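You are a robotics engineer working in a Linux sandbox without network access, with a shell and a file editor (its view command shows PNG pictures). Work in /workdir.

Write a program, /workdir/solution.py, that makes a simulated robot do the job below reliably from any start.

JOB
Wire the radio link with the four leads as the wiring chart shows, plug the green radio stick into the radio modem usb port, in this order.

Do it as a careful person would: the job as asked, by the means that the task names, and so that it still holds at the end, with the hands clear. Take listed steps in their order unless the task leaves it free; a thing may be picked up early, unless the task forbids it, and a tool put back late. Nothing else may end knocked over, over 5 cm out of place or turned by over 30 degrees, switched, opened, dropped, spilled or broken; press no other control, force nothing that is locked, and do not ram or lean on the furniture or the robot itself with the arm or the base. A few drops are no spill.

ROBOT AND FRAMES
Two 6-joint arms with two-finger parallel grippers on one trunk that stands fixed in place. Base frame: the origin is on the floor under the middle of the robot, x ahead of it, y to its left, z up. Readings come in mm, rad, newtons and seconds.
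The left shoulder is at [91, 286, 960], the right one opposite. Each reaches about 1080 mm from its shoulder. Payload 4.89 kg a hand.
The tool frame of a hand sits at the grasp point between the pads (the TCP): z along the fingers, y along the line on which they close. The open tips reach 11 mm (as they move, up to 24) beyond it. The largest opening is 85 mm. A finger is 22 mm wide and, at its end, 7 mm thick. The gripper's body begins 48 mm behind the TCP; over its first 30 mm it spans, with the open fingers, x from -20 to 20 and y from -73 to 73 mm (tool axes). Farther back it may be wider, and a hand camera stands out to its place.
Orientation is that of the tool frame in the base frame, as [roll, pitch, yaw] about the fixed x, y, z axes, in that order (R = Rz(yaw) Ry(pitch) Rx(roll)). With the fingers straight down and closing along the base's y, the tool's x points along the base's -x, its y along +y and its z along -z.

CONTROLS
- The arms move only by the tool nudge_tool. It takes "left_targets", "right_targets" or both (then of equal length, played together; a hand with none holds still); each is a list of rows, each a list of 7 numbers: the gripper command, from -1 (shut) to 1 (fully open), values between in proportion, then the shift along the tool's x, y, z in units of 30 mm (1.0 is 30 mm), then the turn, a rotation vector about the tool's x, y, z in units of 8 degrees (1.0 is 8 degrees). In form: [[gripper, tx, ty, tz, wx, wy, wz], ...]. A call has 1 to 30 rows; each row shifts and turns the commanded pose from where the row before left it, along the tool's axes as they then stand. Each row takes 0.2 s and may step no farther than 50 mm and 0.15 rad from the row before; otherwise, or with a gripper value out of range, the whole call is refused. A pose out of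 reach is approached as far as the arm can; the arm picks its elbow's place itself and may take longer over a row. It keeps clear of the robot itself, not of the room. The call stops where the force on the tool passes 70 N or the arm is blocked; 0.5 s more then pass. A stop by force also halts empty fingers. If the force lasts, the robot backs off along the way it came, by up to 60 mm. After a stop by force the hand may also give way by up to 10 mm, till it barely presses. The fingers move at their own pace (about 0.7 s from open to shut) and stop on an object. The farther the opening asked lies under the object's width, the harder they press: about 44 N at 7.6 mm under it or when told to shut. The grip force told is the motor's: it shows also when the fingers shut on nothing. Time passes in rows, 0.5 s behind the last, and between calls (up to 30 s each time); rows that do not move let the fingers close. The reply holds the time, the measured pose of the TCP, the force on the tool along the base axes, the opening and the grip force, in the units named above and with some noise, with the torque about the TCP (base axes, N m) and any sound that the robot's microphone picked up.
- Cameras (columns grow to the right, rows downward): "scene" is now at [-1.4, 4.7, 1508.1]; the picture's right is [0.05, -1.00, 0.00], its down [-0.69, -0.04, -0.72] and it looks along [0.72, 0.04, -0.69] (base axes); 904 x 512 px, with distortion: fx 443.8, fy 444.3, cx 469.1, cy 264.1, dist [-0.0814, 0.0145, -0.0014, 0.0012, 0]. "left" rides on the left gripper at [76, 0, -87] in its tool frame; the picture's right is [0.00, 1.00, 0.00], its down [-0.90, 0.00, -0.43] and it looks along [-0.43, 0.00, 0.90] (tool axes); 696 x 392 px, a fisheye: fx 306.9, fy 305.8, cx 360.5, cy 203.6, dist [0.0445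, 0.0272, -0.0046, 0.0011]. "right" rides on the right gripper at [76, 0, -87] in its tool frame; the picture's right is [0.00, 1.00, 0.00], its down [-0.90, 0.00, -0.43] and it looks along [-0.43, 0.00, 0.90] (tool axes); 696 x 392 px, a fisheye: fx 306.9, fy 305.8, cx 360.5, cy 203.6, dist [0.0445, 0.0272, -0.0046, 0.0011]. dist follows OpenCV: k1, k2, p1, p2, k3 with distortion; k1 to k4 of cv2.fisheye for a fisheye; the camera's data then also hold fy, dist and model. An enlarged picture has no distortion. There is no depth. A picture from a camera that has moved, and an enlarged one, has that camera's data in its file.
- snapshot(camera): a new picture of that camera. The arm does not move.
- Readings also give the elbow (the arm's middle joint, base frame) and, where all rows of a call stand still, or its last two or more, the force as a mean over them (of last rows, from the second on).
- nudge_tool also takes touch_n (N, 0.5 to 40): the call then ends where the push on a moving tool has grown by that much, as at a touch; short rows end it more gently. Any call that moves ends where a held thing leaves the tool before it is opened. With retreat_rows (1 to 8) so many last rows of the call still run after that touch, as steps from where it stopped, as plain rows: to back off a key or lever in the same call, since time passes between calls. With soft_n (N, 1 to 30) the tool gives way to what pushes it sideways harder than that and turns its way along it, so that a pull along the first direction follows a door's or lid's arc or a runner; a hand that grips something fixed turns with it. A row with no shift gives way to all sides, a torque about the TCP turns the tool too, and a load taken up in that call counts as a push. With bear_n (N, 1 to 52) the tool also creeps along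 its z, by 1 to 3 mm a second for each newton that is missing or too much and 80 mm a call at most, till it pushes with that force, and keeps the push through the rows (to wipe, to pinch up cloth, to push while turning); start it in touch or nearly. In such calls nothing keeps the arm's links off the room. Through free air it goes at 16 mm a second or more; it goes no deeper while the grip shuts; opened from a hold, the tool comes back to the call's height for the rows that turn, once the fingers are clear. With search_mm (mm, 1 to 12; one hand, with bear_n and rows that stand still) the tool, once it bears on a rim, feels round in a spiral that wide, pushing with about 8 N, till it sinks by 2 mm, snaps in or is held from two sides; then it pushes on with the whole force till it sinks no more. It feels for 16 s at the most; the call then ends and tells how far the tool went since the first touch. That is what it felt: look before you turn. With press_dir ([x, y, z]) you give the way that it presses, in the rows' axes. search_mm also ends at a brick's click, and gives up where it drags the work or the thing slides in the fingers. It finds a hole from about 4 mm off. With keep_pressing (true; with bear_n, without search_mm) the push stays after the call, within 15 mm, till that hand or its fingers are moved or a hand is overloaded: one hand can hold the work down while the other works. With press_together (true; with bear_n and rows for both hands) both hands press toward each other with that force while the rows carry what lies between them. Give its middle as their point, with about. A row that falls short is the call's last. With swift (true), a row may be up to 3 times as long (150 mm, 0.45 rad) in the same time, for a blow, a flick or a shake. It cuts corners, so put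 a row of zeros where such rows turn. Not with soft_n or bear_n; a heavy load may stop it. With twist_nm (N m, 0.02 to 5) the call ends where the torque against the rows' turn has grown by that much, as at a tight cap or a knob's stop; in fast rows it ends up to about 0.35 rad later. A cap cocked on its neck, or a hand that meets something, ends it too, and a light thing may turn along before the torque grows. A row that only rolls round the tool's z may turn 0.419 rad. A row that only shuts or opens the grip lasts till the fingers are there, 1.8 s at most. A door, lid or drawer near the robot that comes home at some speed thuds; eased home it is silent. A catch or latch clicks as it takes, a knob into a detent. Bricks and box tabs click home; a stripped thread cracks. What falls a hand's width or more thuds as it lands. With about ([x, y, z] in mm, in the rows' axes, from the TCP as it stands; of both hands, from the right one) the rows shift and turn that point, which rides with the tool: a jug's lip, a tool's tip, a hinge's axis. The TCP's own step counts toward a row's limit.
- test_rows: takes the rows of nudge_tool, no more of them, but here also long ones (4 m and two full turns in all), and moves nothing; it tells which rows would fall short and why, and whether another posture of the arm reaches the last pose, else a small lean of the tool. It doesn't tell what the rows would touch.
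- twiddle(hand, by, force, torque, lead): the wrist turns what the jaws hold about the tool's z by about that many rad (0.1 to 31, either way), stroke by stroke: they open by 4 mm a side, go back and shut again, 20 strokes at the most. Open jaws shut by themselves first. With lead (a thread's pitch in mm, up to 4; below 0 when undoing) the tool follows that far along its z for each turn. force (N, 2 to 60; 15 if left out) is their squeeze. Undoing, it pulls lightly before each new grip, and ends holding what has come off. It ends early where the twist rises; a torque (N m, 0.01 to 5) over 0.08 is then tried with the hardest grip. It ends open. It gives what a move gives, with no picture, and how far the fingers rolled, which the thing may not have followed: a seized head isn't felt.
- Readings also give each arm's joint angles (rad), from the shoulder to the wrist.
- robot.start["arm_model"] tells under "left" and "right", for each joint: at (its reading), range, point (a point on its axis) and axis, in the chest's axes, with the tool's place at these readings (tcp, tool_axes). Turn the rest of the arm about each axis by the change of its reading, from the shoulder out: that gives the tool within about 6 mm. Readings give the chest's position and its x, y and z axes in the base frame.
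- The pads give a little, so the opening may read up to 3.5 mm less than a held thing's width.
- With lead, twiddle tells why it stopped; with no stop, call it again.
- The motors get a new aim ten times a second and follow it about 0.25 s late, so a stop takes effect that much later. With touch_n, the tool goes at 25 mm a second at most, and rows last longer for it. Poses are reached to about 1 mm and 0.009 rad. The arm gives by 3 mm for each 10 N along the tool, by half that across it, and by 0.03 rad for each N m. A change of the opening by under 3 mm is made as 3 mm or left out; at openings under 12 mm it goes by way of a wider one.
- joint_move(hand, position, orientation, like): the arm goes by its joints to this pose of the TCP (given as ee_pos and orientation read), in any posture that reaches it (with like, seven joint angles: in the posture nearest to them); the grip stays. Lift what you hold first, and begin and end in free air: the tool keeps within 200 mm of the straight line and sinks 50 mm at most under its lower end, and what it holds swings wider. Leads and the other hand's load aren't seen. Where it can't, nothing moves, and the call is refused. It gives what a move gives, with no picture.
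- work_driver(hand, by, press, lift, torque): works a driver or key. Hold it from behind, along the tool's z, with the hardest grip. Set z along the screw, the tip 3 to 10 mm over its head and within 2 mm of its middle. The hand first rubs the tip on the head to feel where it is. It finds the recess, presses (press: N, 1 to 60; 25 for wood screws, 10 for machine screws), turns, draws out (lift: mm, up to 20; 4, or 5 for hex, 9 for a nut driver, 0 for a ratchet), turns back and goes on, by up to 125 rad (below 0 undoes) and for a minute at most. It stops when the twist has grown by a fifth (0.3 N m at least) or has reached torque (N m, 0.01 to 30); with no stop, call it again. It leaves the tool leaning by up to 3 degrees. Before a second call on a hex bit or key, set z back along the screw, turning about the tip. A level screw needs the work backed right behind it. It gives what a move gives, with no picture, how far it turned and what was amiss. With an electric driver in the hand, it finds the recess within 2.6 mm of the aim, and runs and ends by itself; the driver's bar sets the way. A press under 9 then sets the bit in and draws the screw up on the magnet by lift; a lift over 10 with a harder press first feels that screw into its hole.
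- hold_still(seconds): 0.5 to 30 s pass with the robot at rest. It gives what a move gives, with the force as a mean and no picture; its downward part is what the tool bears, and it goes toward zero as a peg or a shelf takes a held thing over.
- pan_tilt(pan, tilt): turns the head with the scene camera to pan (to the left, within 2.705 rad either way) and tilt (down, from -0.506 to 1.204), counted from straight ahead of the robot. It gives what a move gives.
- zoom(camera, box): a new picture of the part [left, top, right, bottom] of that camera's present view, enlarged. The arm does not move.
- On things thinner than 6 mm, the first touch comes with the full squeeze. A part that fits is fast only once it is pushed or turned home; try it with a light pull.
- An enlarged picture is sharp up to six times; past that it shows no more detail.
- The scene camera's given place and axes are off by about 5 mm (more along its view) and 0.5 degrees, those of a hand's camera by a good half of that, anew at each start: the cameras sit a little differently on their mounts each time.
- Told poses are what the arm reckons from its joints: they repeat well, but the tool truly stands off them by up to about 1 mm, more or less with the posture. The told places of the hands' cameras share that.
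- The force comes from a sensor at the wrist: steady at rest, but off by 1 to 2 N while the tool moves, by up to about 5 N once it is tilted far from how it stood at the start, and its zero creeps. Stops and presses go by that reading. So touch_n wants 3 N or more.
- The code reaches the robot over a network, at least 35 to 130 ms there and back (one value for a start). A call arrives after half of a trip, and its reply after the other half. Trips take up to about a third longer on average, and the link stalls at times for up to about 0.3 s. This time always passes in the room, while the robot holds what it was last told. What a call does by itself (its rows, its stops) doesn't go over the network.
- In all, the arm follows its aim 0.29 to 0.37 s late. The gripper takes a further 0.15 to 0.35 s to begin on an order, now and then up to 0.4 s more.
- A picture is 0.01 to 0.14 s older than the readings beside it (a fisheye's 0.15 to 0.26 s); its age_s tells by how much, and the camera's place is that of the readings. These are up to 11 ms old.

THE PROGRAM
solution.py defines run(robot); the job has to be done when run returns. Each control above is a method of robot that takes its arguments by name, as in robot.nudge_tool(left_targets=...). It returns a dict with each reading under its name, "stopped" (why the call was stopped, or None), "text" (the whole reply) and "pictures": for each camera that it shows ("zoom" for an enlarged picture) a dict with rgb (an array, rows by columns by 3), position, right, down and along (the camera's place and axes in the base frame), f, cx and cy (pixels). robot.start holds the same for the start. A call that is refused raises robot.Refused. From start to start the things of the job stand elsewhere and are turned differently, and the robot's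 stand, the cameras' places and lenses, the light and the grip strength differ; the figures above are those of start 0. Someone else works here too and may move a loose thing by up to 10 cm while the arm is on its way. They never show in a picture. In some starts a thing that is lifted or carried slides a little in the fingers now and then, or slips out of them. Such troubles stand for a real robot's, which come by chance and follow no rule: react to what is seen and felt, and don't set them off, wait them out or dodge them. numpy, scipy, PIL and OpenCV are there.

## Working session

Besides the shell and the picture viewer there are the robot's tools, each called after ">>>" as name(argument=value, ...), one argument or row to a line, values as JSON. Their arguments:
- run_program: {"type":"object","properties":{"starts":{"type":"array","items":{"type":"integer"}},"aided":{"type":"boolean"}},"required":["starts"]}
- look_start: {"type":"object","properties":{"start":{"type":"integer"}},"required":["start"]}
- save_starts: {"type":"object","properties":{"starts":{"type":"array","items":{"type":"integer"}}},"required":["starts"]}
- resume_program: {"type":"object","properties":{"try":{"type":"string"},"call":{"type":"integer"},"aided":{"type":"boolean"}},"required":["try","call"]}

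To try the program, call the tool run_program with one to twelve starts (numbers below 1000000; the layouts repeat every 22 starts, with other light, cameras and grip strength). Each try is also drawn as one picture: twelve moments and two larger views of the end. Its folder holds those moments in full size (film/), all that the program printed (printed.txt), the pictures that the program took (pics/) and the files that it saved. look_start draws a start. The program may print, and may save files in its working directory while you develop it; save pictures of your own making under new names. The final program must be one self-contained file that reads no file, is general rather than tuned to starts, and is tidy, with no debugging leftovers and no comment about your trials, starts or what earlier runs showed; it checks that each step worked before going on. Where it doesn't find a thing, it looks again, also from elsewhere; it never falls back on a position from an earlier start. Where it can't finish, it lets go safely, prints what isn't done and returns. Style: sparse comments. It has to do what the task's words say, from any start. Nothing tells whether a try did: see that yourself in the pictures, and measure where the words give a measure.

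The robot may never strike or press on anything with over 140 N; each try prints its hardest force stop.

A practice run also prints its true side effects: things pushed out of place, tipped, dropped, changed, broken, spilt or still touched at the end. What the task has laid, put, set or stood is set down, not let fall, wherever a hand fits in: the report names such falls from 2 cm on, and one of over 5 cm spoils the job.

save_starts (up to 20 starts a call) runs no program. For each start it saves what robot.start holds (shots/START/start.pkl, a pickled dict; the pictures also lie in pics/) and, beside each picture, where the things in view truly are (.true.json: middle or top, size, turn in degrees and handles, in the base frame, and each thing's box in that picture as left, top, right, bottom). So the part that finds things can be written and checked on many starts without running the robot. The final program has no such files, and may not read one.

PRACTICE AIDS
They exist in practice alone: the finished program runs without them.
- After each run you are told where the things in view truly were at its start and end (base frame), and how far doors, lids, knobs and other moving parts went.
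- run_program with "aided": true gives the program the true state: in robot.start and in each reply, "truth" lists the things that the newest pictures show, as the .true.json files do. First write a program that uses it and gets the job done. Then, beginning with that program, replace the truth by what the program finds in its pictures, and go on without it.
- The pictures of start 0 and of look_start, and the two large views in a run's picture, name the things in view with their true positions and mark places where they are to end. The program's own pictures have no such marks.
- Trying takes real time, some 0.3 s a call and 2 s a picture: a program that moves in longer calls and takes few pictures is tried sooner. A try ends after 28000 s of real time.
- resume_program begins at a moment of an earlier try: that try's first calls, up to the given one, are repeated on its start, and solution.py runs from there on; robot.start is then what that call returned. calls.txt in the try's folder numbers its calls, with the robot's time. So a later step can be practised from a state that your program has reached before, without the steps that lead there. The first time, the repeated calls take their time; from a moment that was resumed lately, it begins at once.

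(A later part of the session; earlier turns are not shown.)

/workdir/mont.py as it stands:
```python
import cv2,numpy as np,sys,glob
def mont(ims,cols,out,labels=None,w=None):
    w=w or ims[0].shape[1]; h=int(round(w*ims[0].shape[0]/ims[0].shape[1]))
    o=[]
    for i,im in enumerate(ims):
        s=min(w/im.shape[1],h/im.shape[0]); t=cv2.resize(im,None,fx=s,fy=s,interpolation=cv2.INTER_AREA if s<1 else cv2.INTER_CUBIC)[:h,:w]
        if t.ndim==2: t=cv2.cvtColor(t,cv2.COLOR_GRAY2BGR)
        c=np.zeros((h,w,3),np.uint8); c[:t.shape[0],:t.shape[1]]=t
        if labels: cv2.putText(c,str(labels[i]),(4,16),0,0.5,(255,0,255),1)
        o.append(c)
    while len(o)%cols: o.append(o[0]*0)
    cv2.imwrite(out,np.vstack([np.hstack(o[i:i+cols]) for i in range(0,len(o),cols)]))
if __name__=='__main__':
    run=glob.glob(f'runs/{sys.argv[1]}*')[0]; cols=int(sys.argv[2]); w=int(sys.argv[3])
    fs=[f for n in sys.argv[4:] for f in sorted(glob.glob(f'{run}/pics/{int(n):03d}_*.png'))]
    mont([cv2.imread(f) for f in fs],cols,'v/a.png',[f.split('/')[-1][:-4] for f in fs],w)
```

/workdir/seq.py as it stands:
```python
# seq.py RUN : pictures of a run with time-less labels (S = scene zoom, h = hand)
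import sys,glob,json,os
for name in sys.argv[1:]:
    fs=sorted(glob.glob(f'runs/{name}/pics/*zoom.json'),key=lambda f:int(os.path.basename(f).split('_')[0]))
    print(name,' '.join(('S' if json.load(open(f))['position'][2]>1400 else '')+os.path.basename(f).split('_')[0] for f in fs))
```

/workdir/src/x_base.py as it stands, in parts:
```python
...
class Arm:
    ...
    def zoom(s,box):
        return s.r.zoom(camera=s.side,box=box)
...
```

```bash
cd /workdir; python3 seq.py 050_start156 050_start170; tail -75 runs/050_start170/calls.txt | tr '\n' ';'
```

```text
050_start156 S005 S006 S007 S036 S037 S038 042 S056 S057 S058 062 S075 S076 S077 081 S093 S094 S095 099 S111 S112 S113 117 S130 S131 S132 135 S147 S148 S149 153 S165 S166 S167 169 171 177 180 182 S191 S192 S193 196 203 205 207 S217 S218 S219 221 228 231 233 S242 S243 S244 246 254 256 258 S268 S269 S270 273 275 S287 S288 S289 300 301 304 305 S307 S308 S309 321 S325 S326 S327 339 S343 S344 S345 357 S361 S362 S363 375 S379 S380 S381 392 S404 S405 S406 409 416 418 420 S430 S431 S432 435 442 S447 S448 S449 451 458 460 462 S472 S473 S474 476 483 485 487 S497 S498 S499 501 508 510 512 522 524 526 528 530 534 536 538 S540 S541 S542 544 551 553 555 564 566 568 570 572 576 578 580 583
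050_start170 S005 S006 S007 S036 S037 S038 043 S057 S058 S059 063 S076 S077 S078 082 S094 S095 S096 100 S112 S113 S114 118 S130 S131 S132 135 S147 S148 S149 151 153 161 163 165 S175 S176 S177 179 181 188 191 193 S202 S203 S204 207 209 216 218 220 S230 S231 S232 234 242 244 246 S256 S257 S258 260 267 269 271 S281 S282 S283 285 293 295 297 S306 S307 S308 311 318 320 322 S331 S333 S334 336 343 345 347 358 360 362 364 367 370 372 374 S377 S378 S379 381 390 392 400 406 408 410 412 414 417 419 421 425 426 S428 S429 S430 432 439 441 443 452 454 456 458 460 464 466 468 471
354 699.0 s nudge_tool;355 700.4 s nudge_tool;356 701.8 s nudge_tool;357 703.1 s nudge_tool;358 703.2 s zoom;359 712.8 s nudge_tool;360 714.6 s nudge_tool;361 716.0 s nudge_tool;362 717.6 s nudge_tool;363 719.4 s nudge_tool;364 719.5 s zoom;365 721.1 s nudge_tool;366 721.2 s zoom;367 723.1 s nudge_tool;368 723.2 s zoom;369 725.1 s nudge_tool;370 725.2 s zoom;371 726.6 s nudge_tool;372 726.7 s zoom;373 731.4 s nudge_tool;374 736.0 s nudge_tool;375 736.1 s zoom;376 737.8 s nudge_tool;377 737.9 s zoom;378 739.6 s nudge_tool;379 739.7 s zoom;380 743.9 s nudge_tool;381 748.1 s nudge_tool;382 748.2 s zoom;383 748.4 s zoom;384 752.6 s nudge_tool;385 752.7 s zoom;386 752.8 s zoom;387 752.9 s zoom;388 759.9 s nudge_tool;389 760.0 s zoom;390 761.2 s nudge_tool;391 762.1 s nudge_tool;392 763.8 s nudge_tool;393 765.1 s nudge_tool;394 766.5 s nudge_tool;395 767.9 s nudge_tool;396 768.0 s zoom;397 779.0 s nudge_tool;398 779.1 s zoom;399 780.6 s nudge_tool;400 780.7 s zoom;401 781.8 s nudge_tool;402 782.7 s nudge_tool;403 784.5 s nudge_tool;404 786.3 s nudge_tool;405 788.5 s nudge_tool;406 790.0 s nudge_tool;407 791.8 s nudge_tool;408 791.9 s zoom;409 793.6 s nudge_tool;410 793.7 s zoom;411 795.6 s nudge_tool;412 795.7 s zoom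;413 797.6 s nudge_tool;414 797.6 s zoom;415 799.3 s nudge_tool;416 799.4 s zoom;417 804.1 s nudge_tool;418 805.0 s nudge_tool;419 809.6 s nudge_tool;420 809.7 s zoom;421 811.4 s nudge_tool;422 811.5 s zoom;423 813.1 s nudge_tool;424 813.2 s zoom;425 817.5 s nudge_tool;426 821.7 s nudge_tool;427 821.8 s zoom;428 826.1 s nudge_tool;
```

View /workdir/runs/050_start156/film.png

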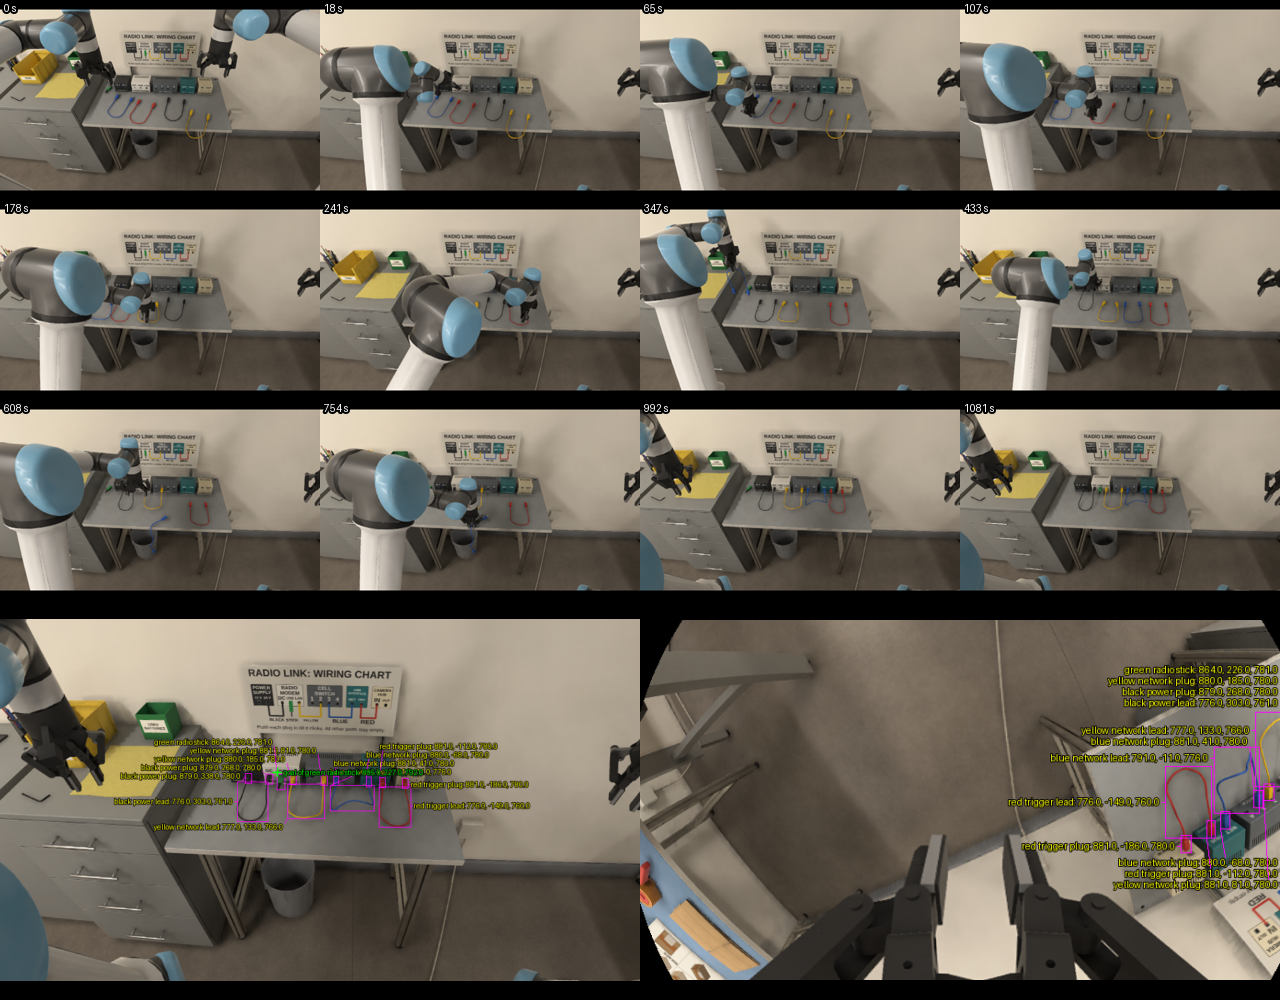

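```bash
cd /workdir && python3 mont.py 050_start156 5 320 243 269 288 308 321 326 339 357 375 380 392 405 431 435 442 448 473 498 541; cp v/a.png v/b.png; python3 mont.py 050_start170 5 320 379 381 390 392 400 426 430 432 439 441
```

```text
(no output)
```

View /workdir/v/b.png

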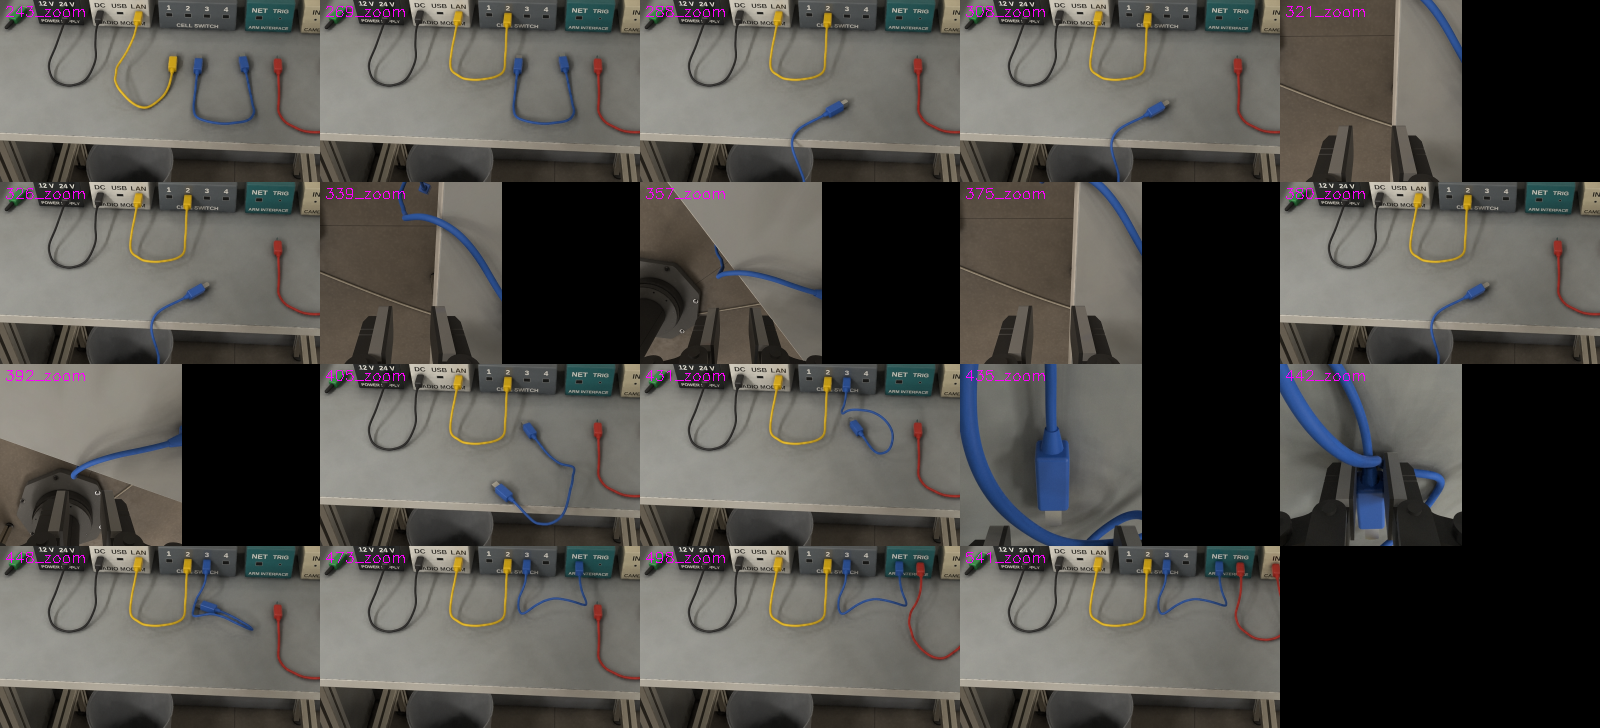

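View /workdir/v/a.png

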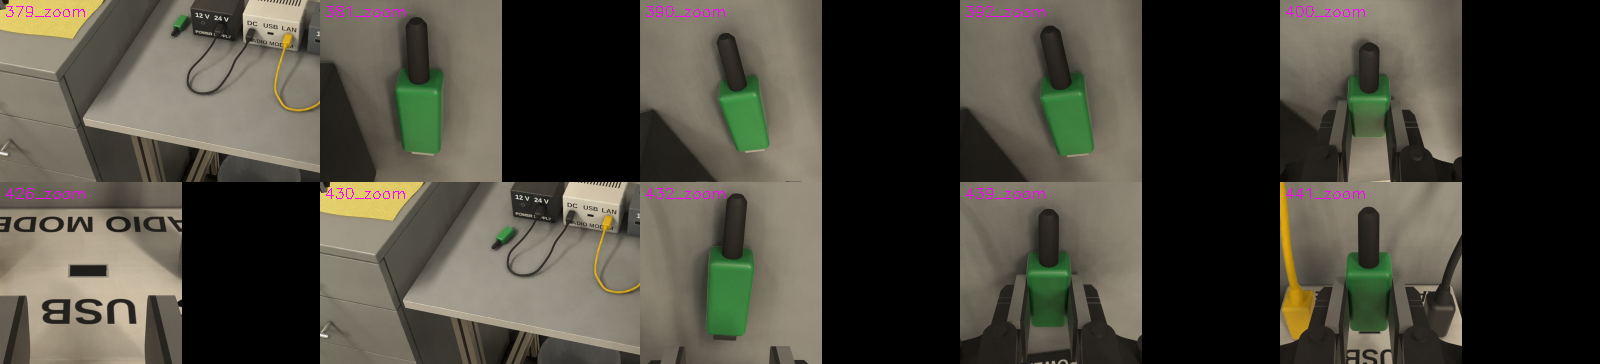

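```bash
cd /workdir && python3 mont.py 050_start156 4 400 269 273 275 288; grep -n "" runs/050_start156/calls.txt | sed -n 228,256p | cut -d: -f2 | tr '\n' ';'; cat > solution.py <<'E'
def run(robot):
    s = robot.start
    print({k: s[k] for k in ("time_s", "left_ee_pos", "left_orientation", "left_wrist_force", "left_finger_gap", "left_gripper_force", "stopped")})
    print(s["text"][:500])
    robot.snapshot(camera="left")
    robot.snapshot(camera="scene")
E
```

```text
228 506.1 s nudge_tool;229 507.6 s nudge_tool;230 512.1 s nudge_tool;231 513.0 s nudge_tool;232 513.0 s zoom;233 513.1 s zoom;234 513.2 s zoom;235 521.1 s test_rows;236 525.5 s nudge_tool;237 525.6 s zoom;238 527.1 s nudge_tool;239 527.3 s zoom;240 528.5 s nudge_tool;241 530.2 s nudge_tool;242 531.7 s nudge_tool;243 546.7 s nudge_tool;244 547.8 s nudge_tool;245 551.8 s nudge_tool;246 555.6 s nudge_tool;247 557.1 s nudge_tool;248 558.5 s nudge_tool;249 563.0 s nudge_tool;250 563.1 s zoom;251 563.2 s zoom;252 563.3 s zoom;253 569.3 s nudge_tool;254 569.3 s snapshot;255 572.8 s nudge_tool;256 572.9 s snapshot;
```

View /workdir/v/a.png

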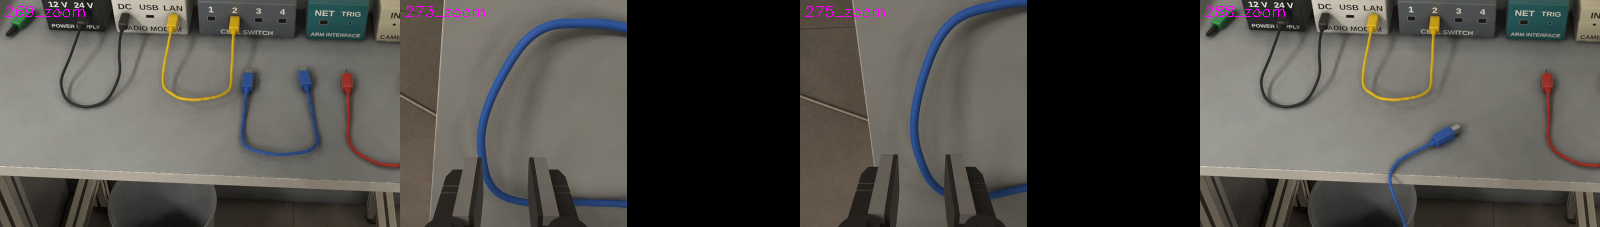

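>>> resume_program(
  try="050_start170",
  call=359,
)

```text
start 170: the program ran to its end; ended at 713 s after 2 calls; force stops 0; side effects: none; picture: runs/051_start170/film.png
truly, at the start (base frame, mm): blue network lead middle [709.0, 378.0, 743.0]; blue network plug middle [822.0, 415.0, 747.0], turned -98.0 degrees; blue network plug middle [807.0, 312.0, 747.0], turned -98.0 degrees; red trigger lead middle [733.0, 78.0, 743.0]; red trigger plug middle [783.0, 186.0, 747.0], turned -50.0 degrees; red trigger plug middle [849.0, 106.0, 747.0], turned -50.0 degrees; black power lead middle [699.0, -44.0, 743.0]; black power plug middle [779.0, 32.0, 747.0], turned -66.0 degrees; black power plug middle [821.0, -63.0, 747.0], turned -66.0 degrees; yellow network lead middle [638.0, -162.0, 743.0]; yellow network plug middle [733.0, -92.0, 747.0], turned -80.0 degrees; yellow network plug middle [752.0, -194.0, 747.0], turned -80.0 degrees; green radio stick middle [913.0, 448.0, 748.0], turned -94.0 degrees; yellow cleaning cloth middle [819.0, 708.0, 851.0], its own corners [[948.0, 849.0, 851.0], [688.0, 839.0, 851.0], [695.0, 576.0, 851.0], [954.0, 586.0, 852.0]], 100% lying open
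truly, at the end (base frame, mm): blue network lead middle [777.0, -16.0, 762.0]; blue network plug middle [880.0, 41.0, 780.0], turned -90.0 degrees; blue network plug middle [880.0, -68.0, 780.0], turned -90.0 degrees; red trigger lead middle [776.0, -149.0, 760.0]; red trigger plug middle [881.0, -112.0, 780.0], turned -90.0 degrees; red trigger plug middle [881.0, -186.0, 780.0], turned -90.0 degrees; black power lead middle [778.0, 320.0, 761.0]; black power plug middle [879.0, 338.0, 780.0], turned -90.0 degrees; black power plug middle [879.0, 268.0, 780.0], turned -90.0 degrees; yellow network lead middle [777.0, 134.0, 761.0]; yellow network plug middle [881.0, 185.0, 780.0], turned -90.0 degrees; yellow network plug middle [881.0, 81.0, 780.0], turned -90.0 degrees; green radio stick middle [812.0, 403.0, 748.0], turned -104.0 degrees; radio modem usb port middle [901.0, 227.0, 780.0], turned -90.0 degrees; yellow cleaning cloth middle [819.0, 708.0, 851.0], its own corners [[948.0, 849.0, 851.0], [688.0, 839.0, 851.0], [695.0, 576.0, 851.0], [954.0, 586.0, 852.0]], 100% lying open; used battery box middle [1035.0, 680.0, 900.0], turned 180.0 degrees
truly, parts that move: top tool drawer unit drawer slides from 0 (shut) to 405 (open) mm: 0 at the start, 0 to 0 on the way, 0 at the end; second tool drawer unit drawer slides from 0 (shut) to 405 (open) mm: 0 at the start, 0 to 0 on the way, 0 at the end
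{'time_s': 712.8, 'left_ee_pos': [814.5, 389.7, 816.7], 'left_orientation': [3.129, 0.481, 2.899], 'left_wrist_force': [0.1, 0.7, -1.5], 'left_finger_gap': 0.0, 'left_gripper_force': 29.8, 'stopped': 'stopped in row 13 (left hand): the held thing left the tool; the commanded pose is now the measured one'}
time_s: 712.8
left_ee_pos: [814.5, 389.7, 816.7]
left_orientation: [3.129, 0.481, 2.899]
left_wrist_force: [0.1, 0.7, -1.5]
left_ft_torque: [-0.18, -0.03, -0.01]
left_finger_gap: 0.0
left_gripper_force: 29.8
left_joint angles: [-0.199, 0.717, 0.0, 1.695, 2.859, 1.382, -0.396]
left_elbow: [335.0, 468.9, 1280.1]
right_ee_pos: [447.6, -489.0, 1130.9]
right_orientation: [-3.135, 0.004, 2.616]
right_wrist_force: [0.0, 0.6, 0.6]
right_ft_torque: [-0.11, 0.0, 0.0]
right_finger_gap: 26.8
right_gripper_f
```

```bash
cd /workdir && cp old/final_050.py solution.py; ls runs/051*/pics
```

```text
403_left.json
403_left.png
404_scene.json
404_scene.png
```

```bash
cd /workdir; cat > solution.py <<'E'
def run(robot):
    s = robot.start
    print({k: s[k] for k in ("time_s", "left_ee_pos", "left_finger_gap", "right_ee_pos", "right_finger_gap", "stopped")})
    robot.snapshot(camera="left")
    robot.snapshot(camera="right")
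    robot.zoom(camera="scene", box=[250, 100, 700, 400])
E
```

```text
(no output)
```

>>> resume_program(
  try="050_start156",
  call=244,
)

```text
start 156: the program ran to its end; ended at 548 s after 3 calls; force stops 0; side effects: rl blue lead is still touched; picture: runs/052_start156/film.png
truly, at the start (base frame, mm): blue network lead middle [718.0, 351.0, 743.0]; blue network plug middle [833.0, 380.0, 747.0], turned -102.0 degrees; blue network plug middle [812.0, 278.0, 747.0], turned -102.0 degrees; red trigger lead middle [678.0, 203.0, 743.0]; red trigger plug middle [794.0, 226.0, 747.0], turned -105.0 degrees; red trigger plug middle [767.0, 125.0, 747.0], turned -105.0 degrees; black power lead middle [711.0, 0.0, 743.0]; black power plug middle [822.0, 35.0, 747.0], turned -99.0 degrees; black power plug middle [807.0, -67.0, 747.0], turned -99.0 degrees; yellow network lead middle [597.0, -128.0, 742.0]; yellow network plug middle [714.0, -108.0, 747.0], turned -106.0 degrees; yellow network plug middle [685.0, -208.0, 747.0], turned -106.0 degrees; green radio stick middle [907.0, 463.0, 748.0], turned -107.0 degrees
truly, at the end (base frame, mm): blue network lead middle [802.0, -7.0, 978.0]; blue network plug middle [794.0, 40.0, 872.0], turned -89.0 degrees; blue network plug middle [798.0, -47.0, 873.0], turned -97.0 degrees; red trigger lead middle [682.0, -157.0, 744.0]; red trigger plug middle [787.0, -106.0, 747.0], turned -91.0 degrees; red trigger plug middle [790.0, -204.0, 747.0], turned -87.0 degrees; black power lead middle [776.0, 303.0, 761.0]; black power plug middle [879.0, 338.0, 780.0], turned -90.0 degrees; black power plug middle [879.0, 268.0, 780.0], turned -90.0 degrees; yellow network lead middle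 [777.0, 133.0, 766.0]; yellow network plug middle [880.0, 185.0, 780.0], turned -90.0 degrees; yellow network plug middle [881.0, 81.0, 780.0], turned -90.0 degrees; radio modem usb port middle [901.0, 227.0, 780.0], turned -90.0 degrees
truly, parts that move: top tool drawer unit drawer slides from 0 (shut) to 405 (open) mm: 0 at the start, 0 to 0 on the way, 0 at the end; second tool drawer unit drawer slides from 0 (shut) to 405 (open) mm: 0 at the start, 0 to 0 on the way, 0 at the end
{'time_s': 547.8, 'left_ee_pos': [812.3, -10.3, 1042.6], 'left_finger_gap': 2.7, 'right_ee_pos': [446.7, -488.0, 1129.9], 'right_finger_gap': 85.3, 'stopped': None}
```

>>> resume_program(
  try="050_start156",
  call=246,
)

```text
start 156: the program ran to its end; ended at 556 s after 3 calls; force stops 0; side effects: rl blue lead is still touched; picture: runs/053_start156/film.png
truly, at the start (base frame, mm): blue network lead middle [718.0, 351.0, 743.0]; blue network plug middle [833.0, 380.0, 747.0], turned -102.0 degrees; blue network plug middle [812.0, 278.0, 747.0], turned -102.0 degrees; red trigger lead middle [678.0, 203.0, 743.0]; red trigger plug middle [794.0, 226.0, 747.0], turned -105.0 degrees; red trigger plug middle [767.0, 125.0, 747.0], turned -105.0 degrees; black power lead middle [711.0, 0.0, 743.0]; black power plug middle [822.0, 35.0, 747.0], turned -99.0 degrees; black power plug middle [807.0, -67.0, 747.0], turned -99.0 degrees; yellow network lead middle [597.0, -128.0, 742.0]; yellow network plug middle [714.0, -108.0, 747.0], turned -106.0 degrees; yellow network plug middle [685.0, -208.0, 747.0], turned -106.0 degrees; green radio stick middle [907.0, 463.0, 748.0], turned -107.0 degrees
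truly, at the end (base frame, mm): blue network lead middle [621.0, -6.0, 758.0]; blue network plug middle [698.0, 38.0, 747.0], turned -103.0 degrees; blue network plug middle [695.0, -53.0, 747.0], turned -82.0 degrees; red trigger lead middle [682.0, -157.0, 744.0]; red trigger plug middle [787.0, -106.0, 747.0], turned -91.0 degrees; red trigger plug middle [790.0, -204.0, 747.0], turned -87.0 degrees; black power lead middle [776.0, 303.0, 761.0]; black power plug middle [879.0, 268.0, 780.0], turned -90.0 degrees; yellow network lead middle [777.0, 133.0, 766.0]; yellow network plug middle [880.0, 185.0, 780.0], turned -90.0 degrees; yellow network plug middle [881.0, 81.0, 780.0], turned -90.0 degrees
{'time_s': 555.6, 'left_ee_pos': [624.8, -9.8, 772.3], 'left_finger_gap': 2.7, 'right_ee_pos': [446.9, -488.0, 1129.7], 'right_finger_gap': 85.3, 'stopped': None}
```

```bash
cd /workdir && cp old/final_050.py solution.py; python3 - <<'E'
import glob,cv2
from mont import mont
fs=[f for r in ('052','053') for f in sorted(glob.glob(f'runs/{r}_*/pics/*.png'))]
mont([cv2.imread(f) for f in fs],3,'v/a.png',[f[5:8]+f[-13:-4] for f in fs],520)
E
```

```text
(no output)
```

View /workdir/v/a.png

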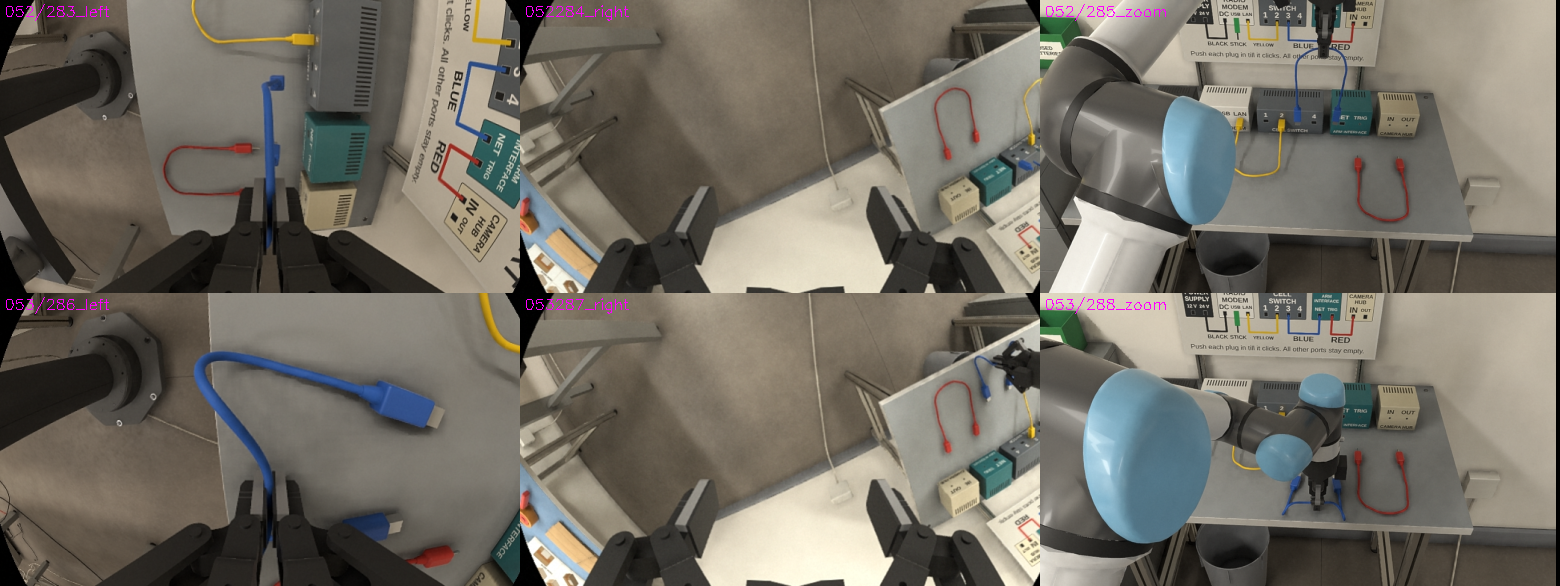

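```bash
cd /workdir; cmp solution.py old/final_050.py && echo same
```

```text
same
```

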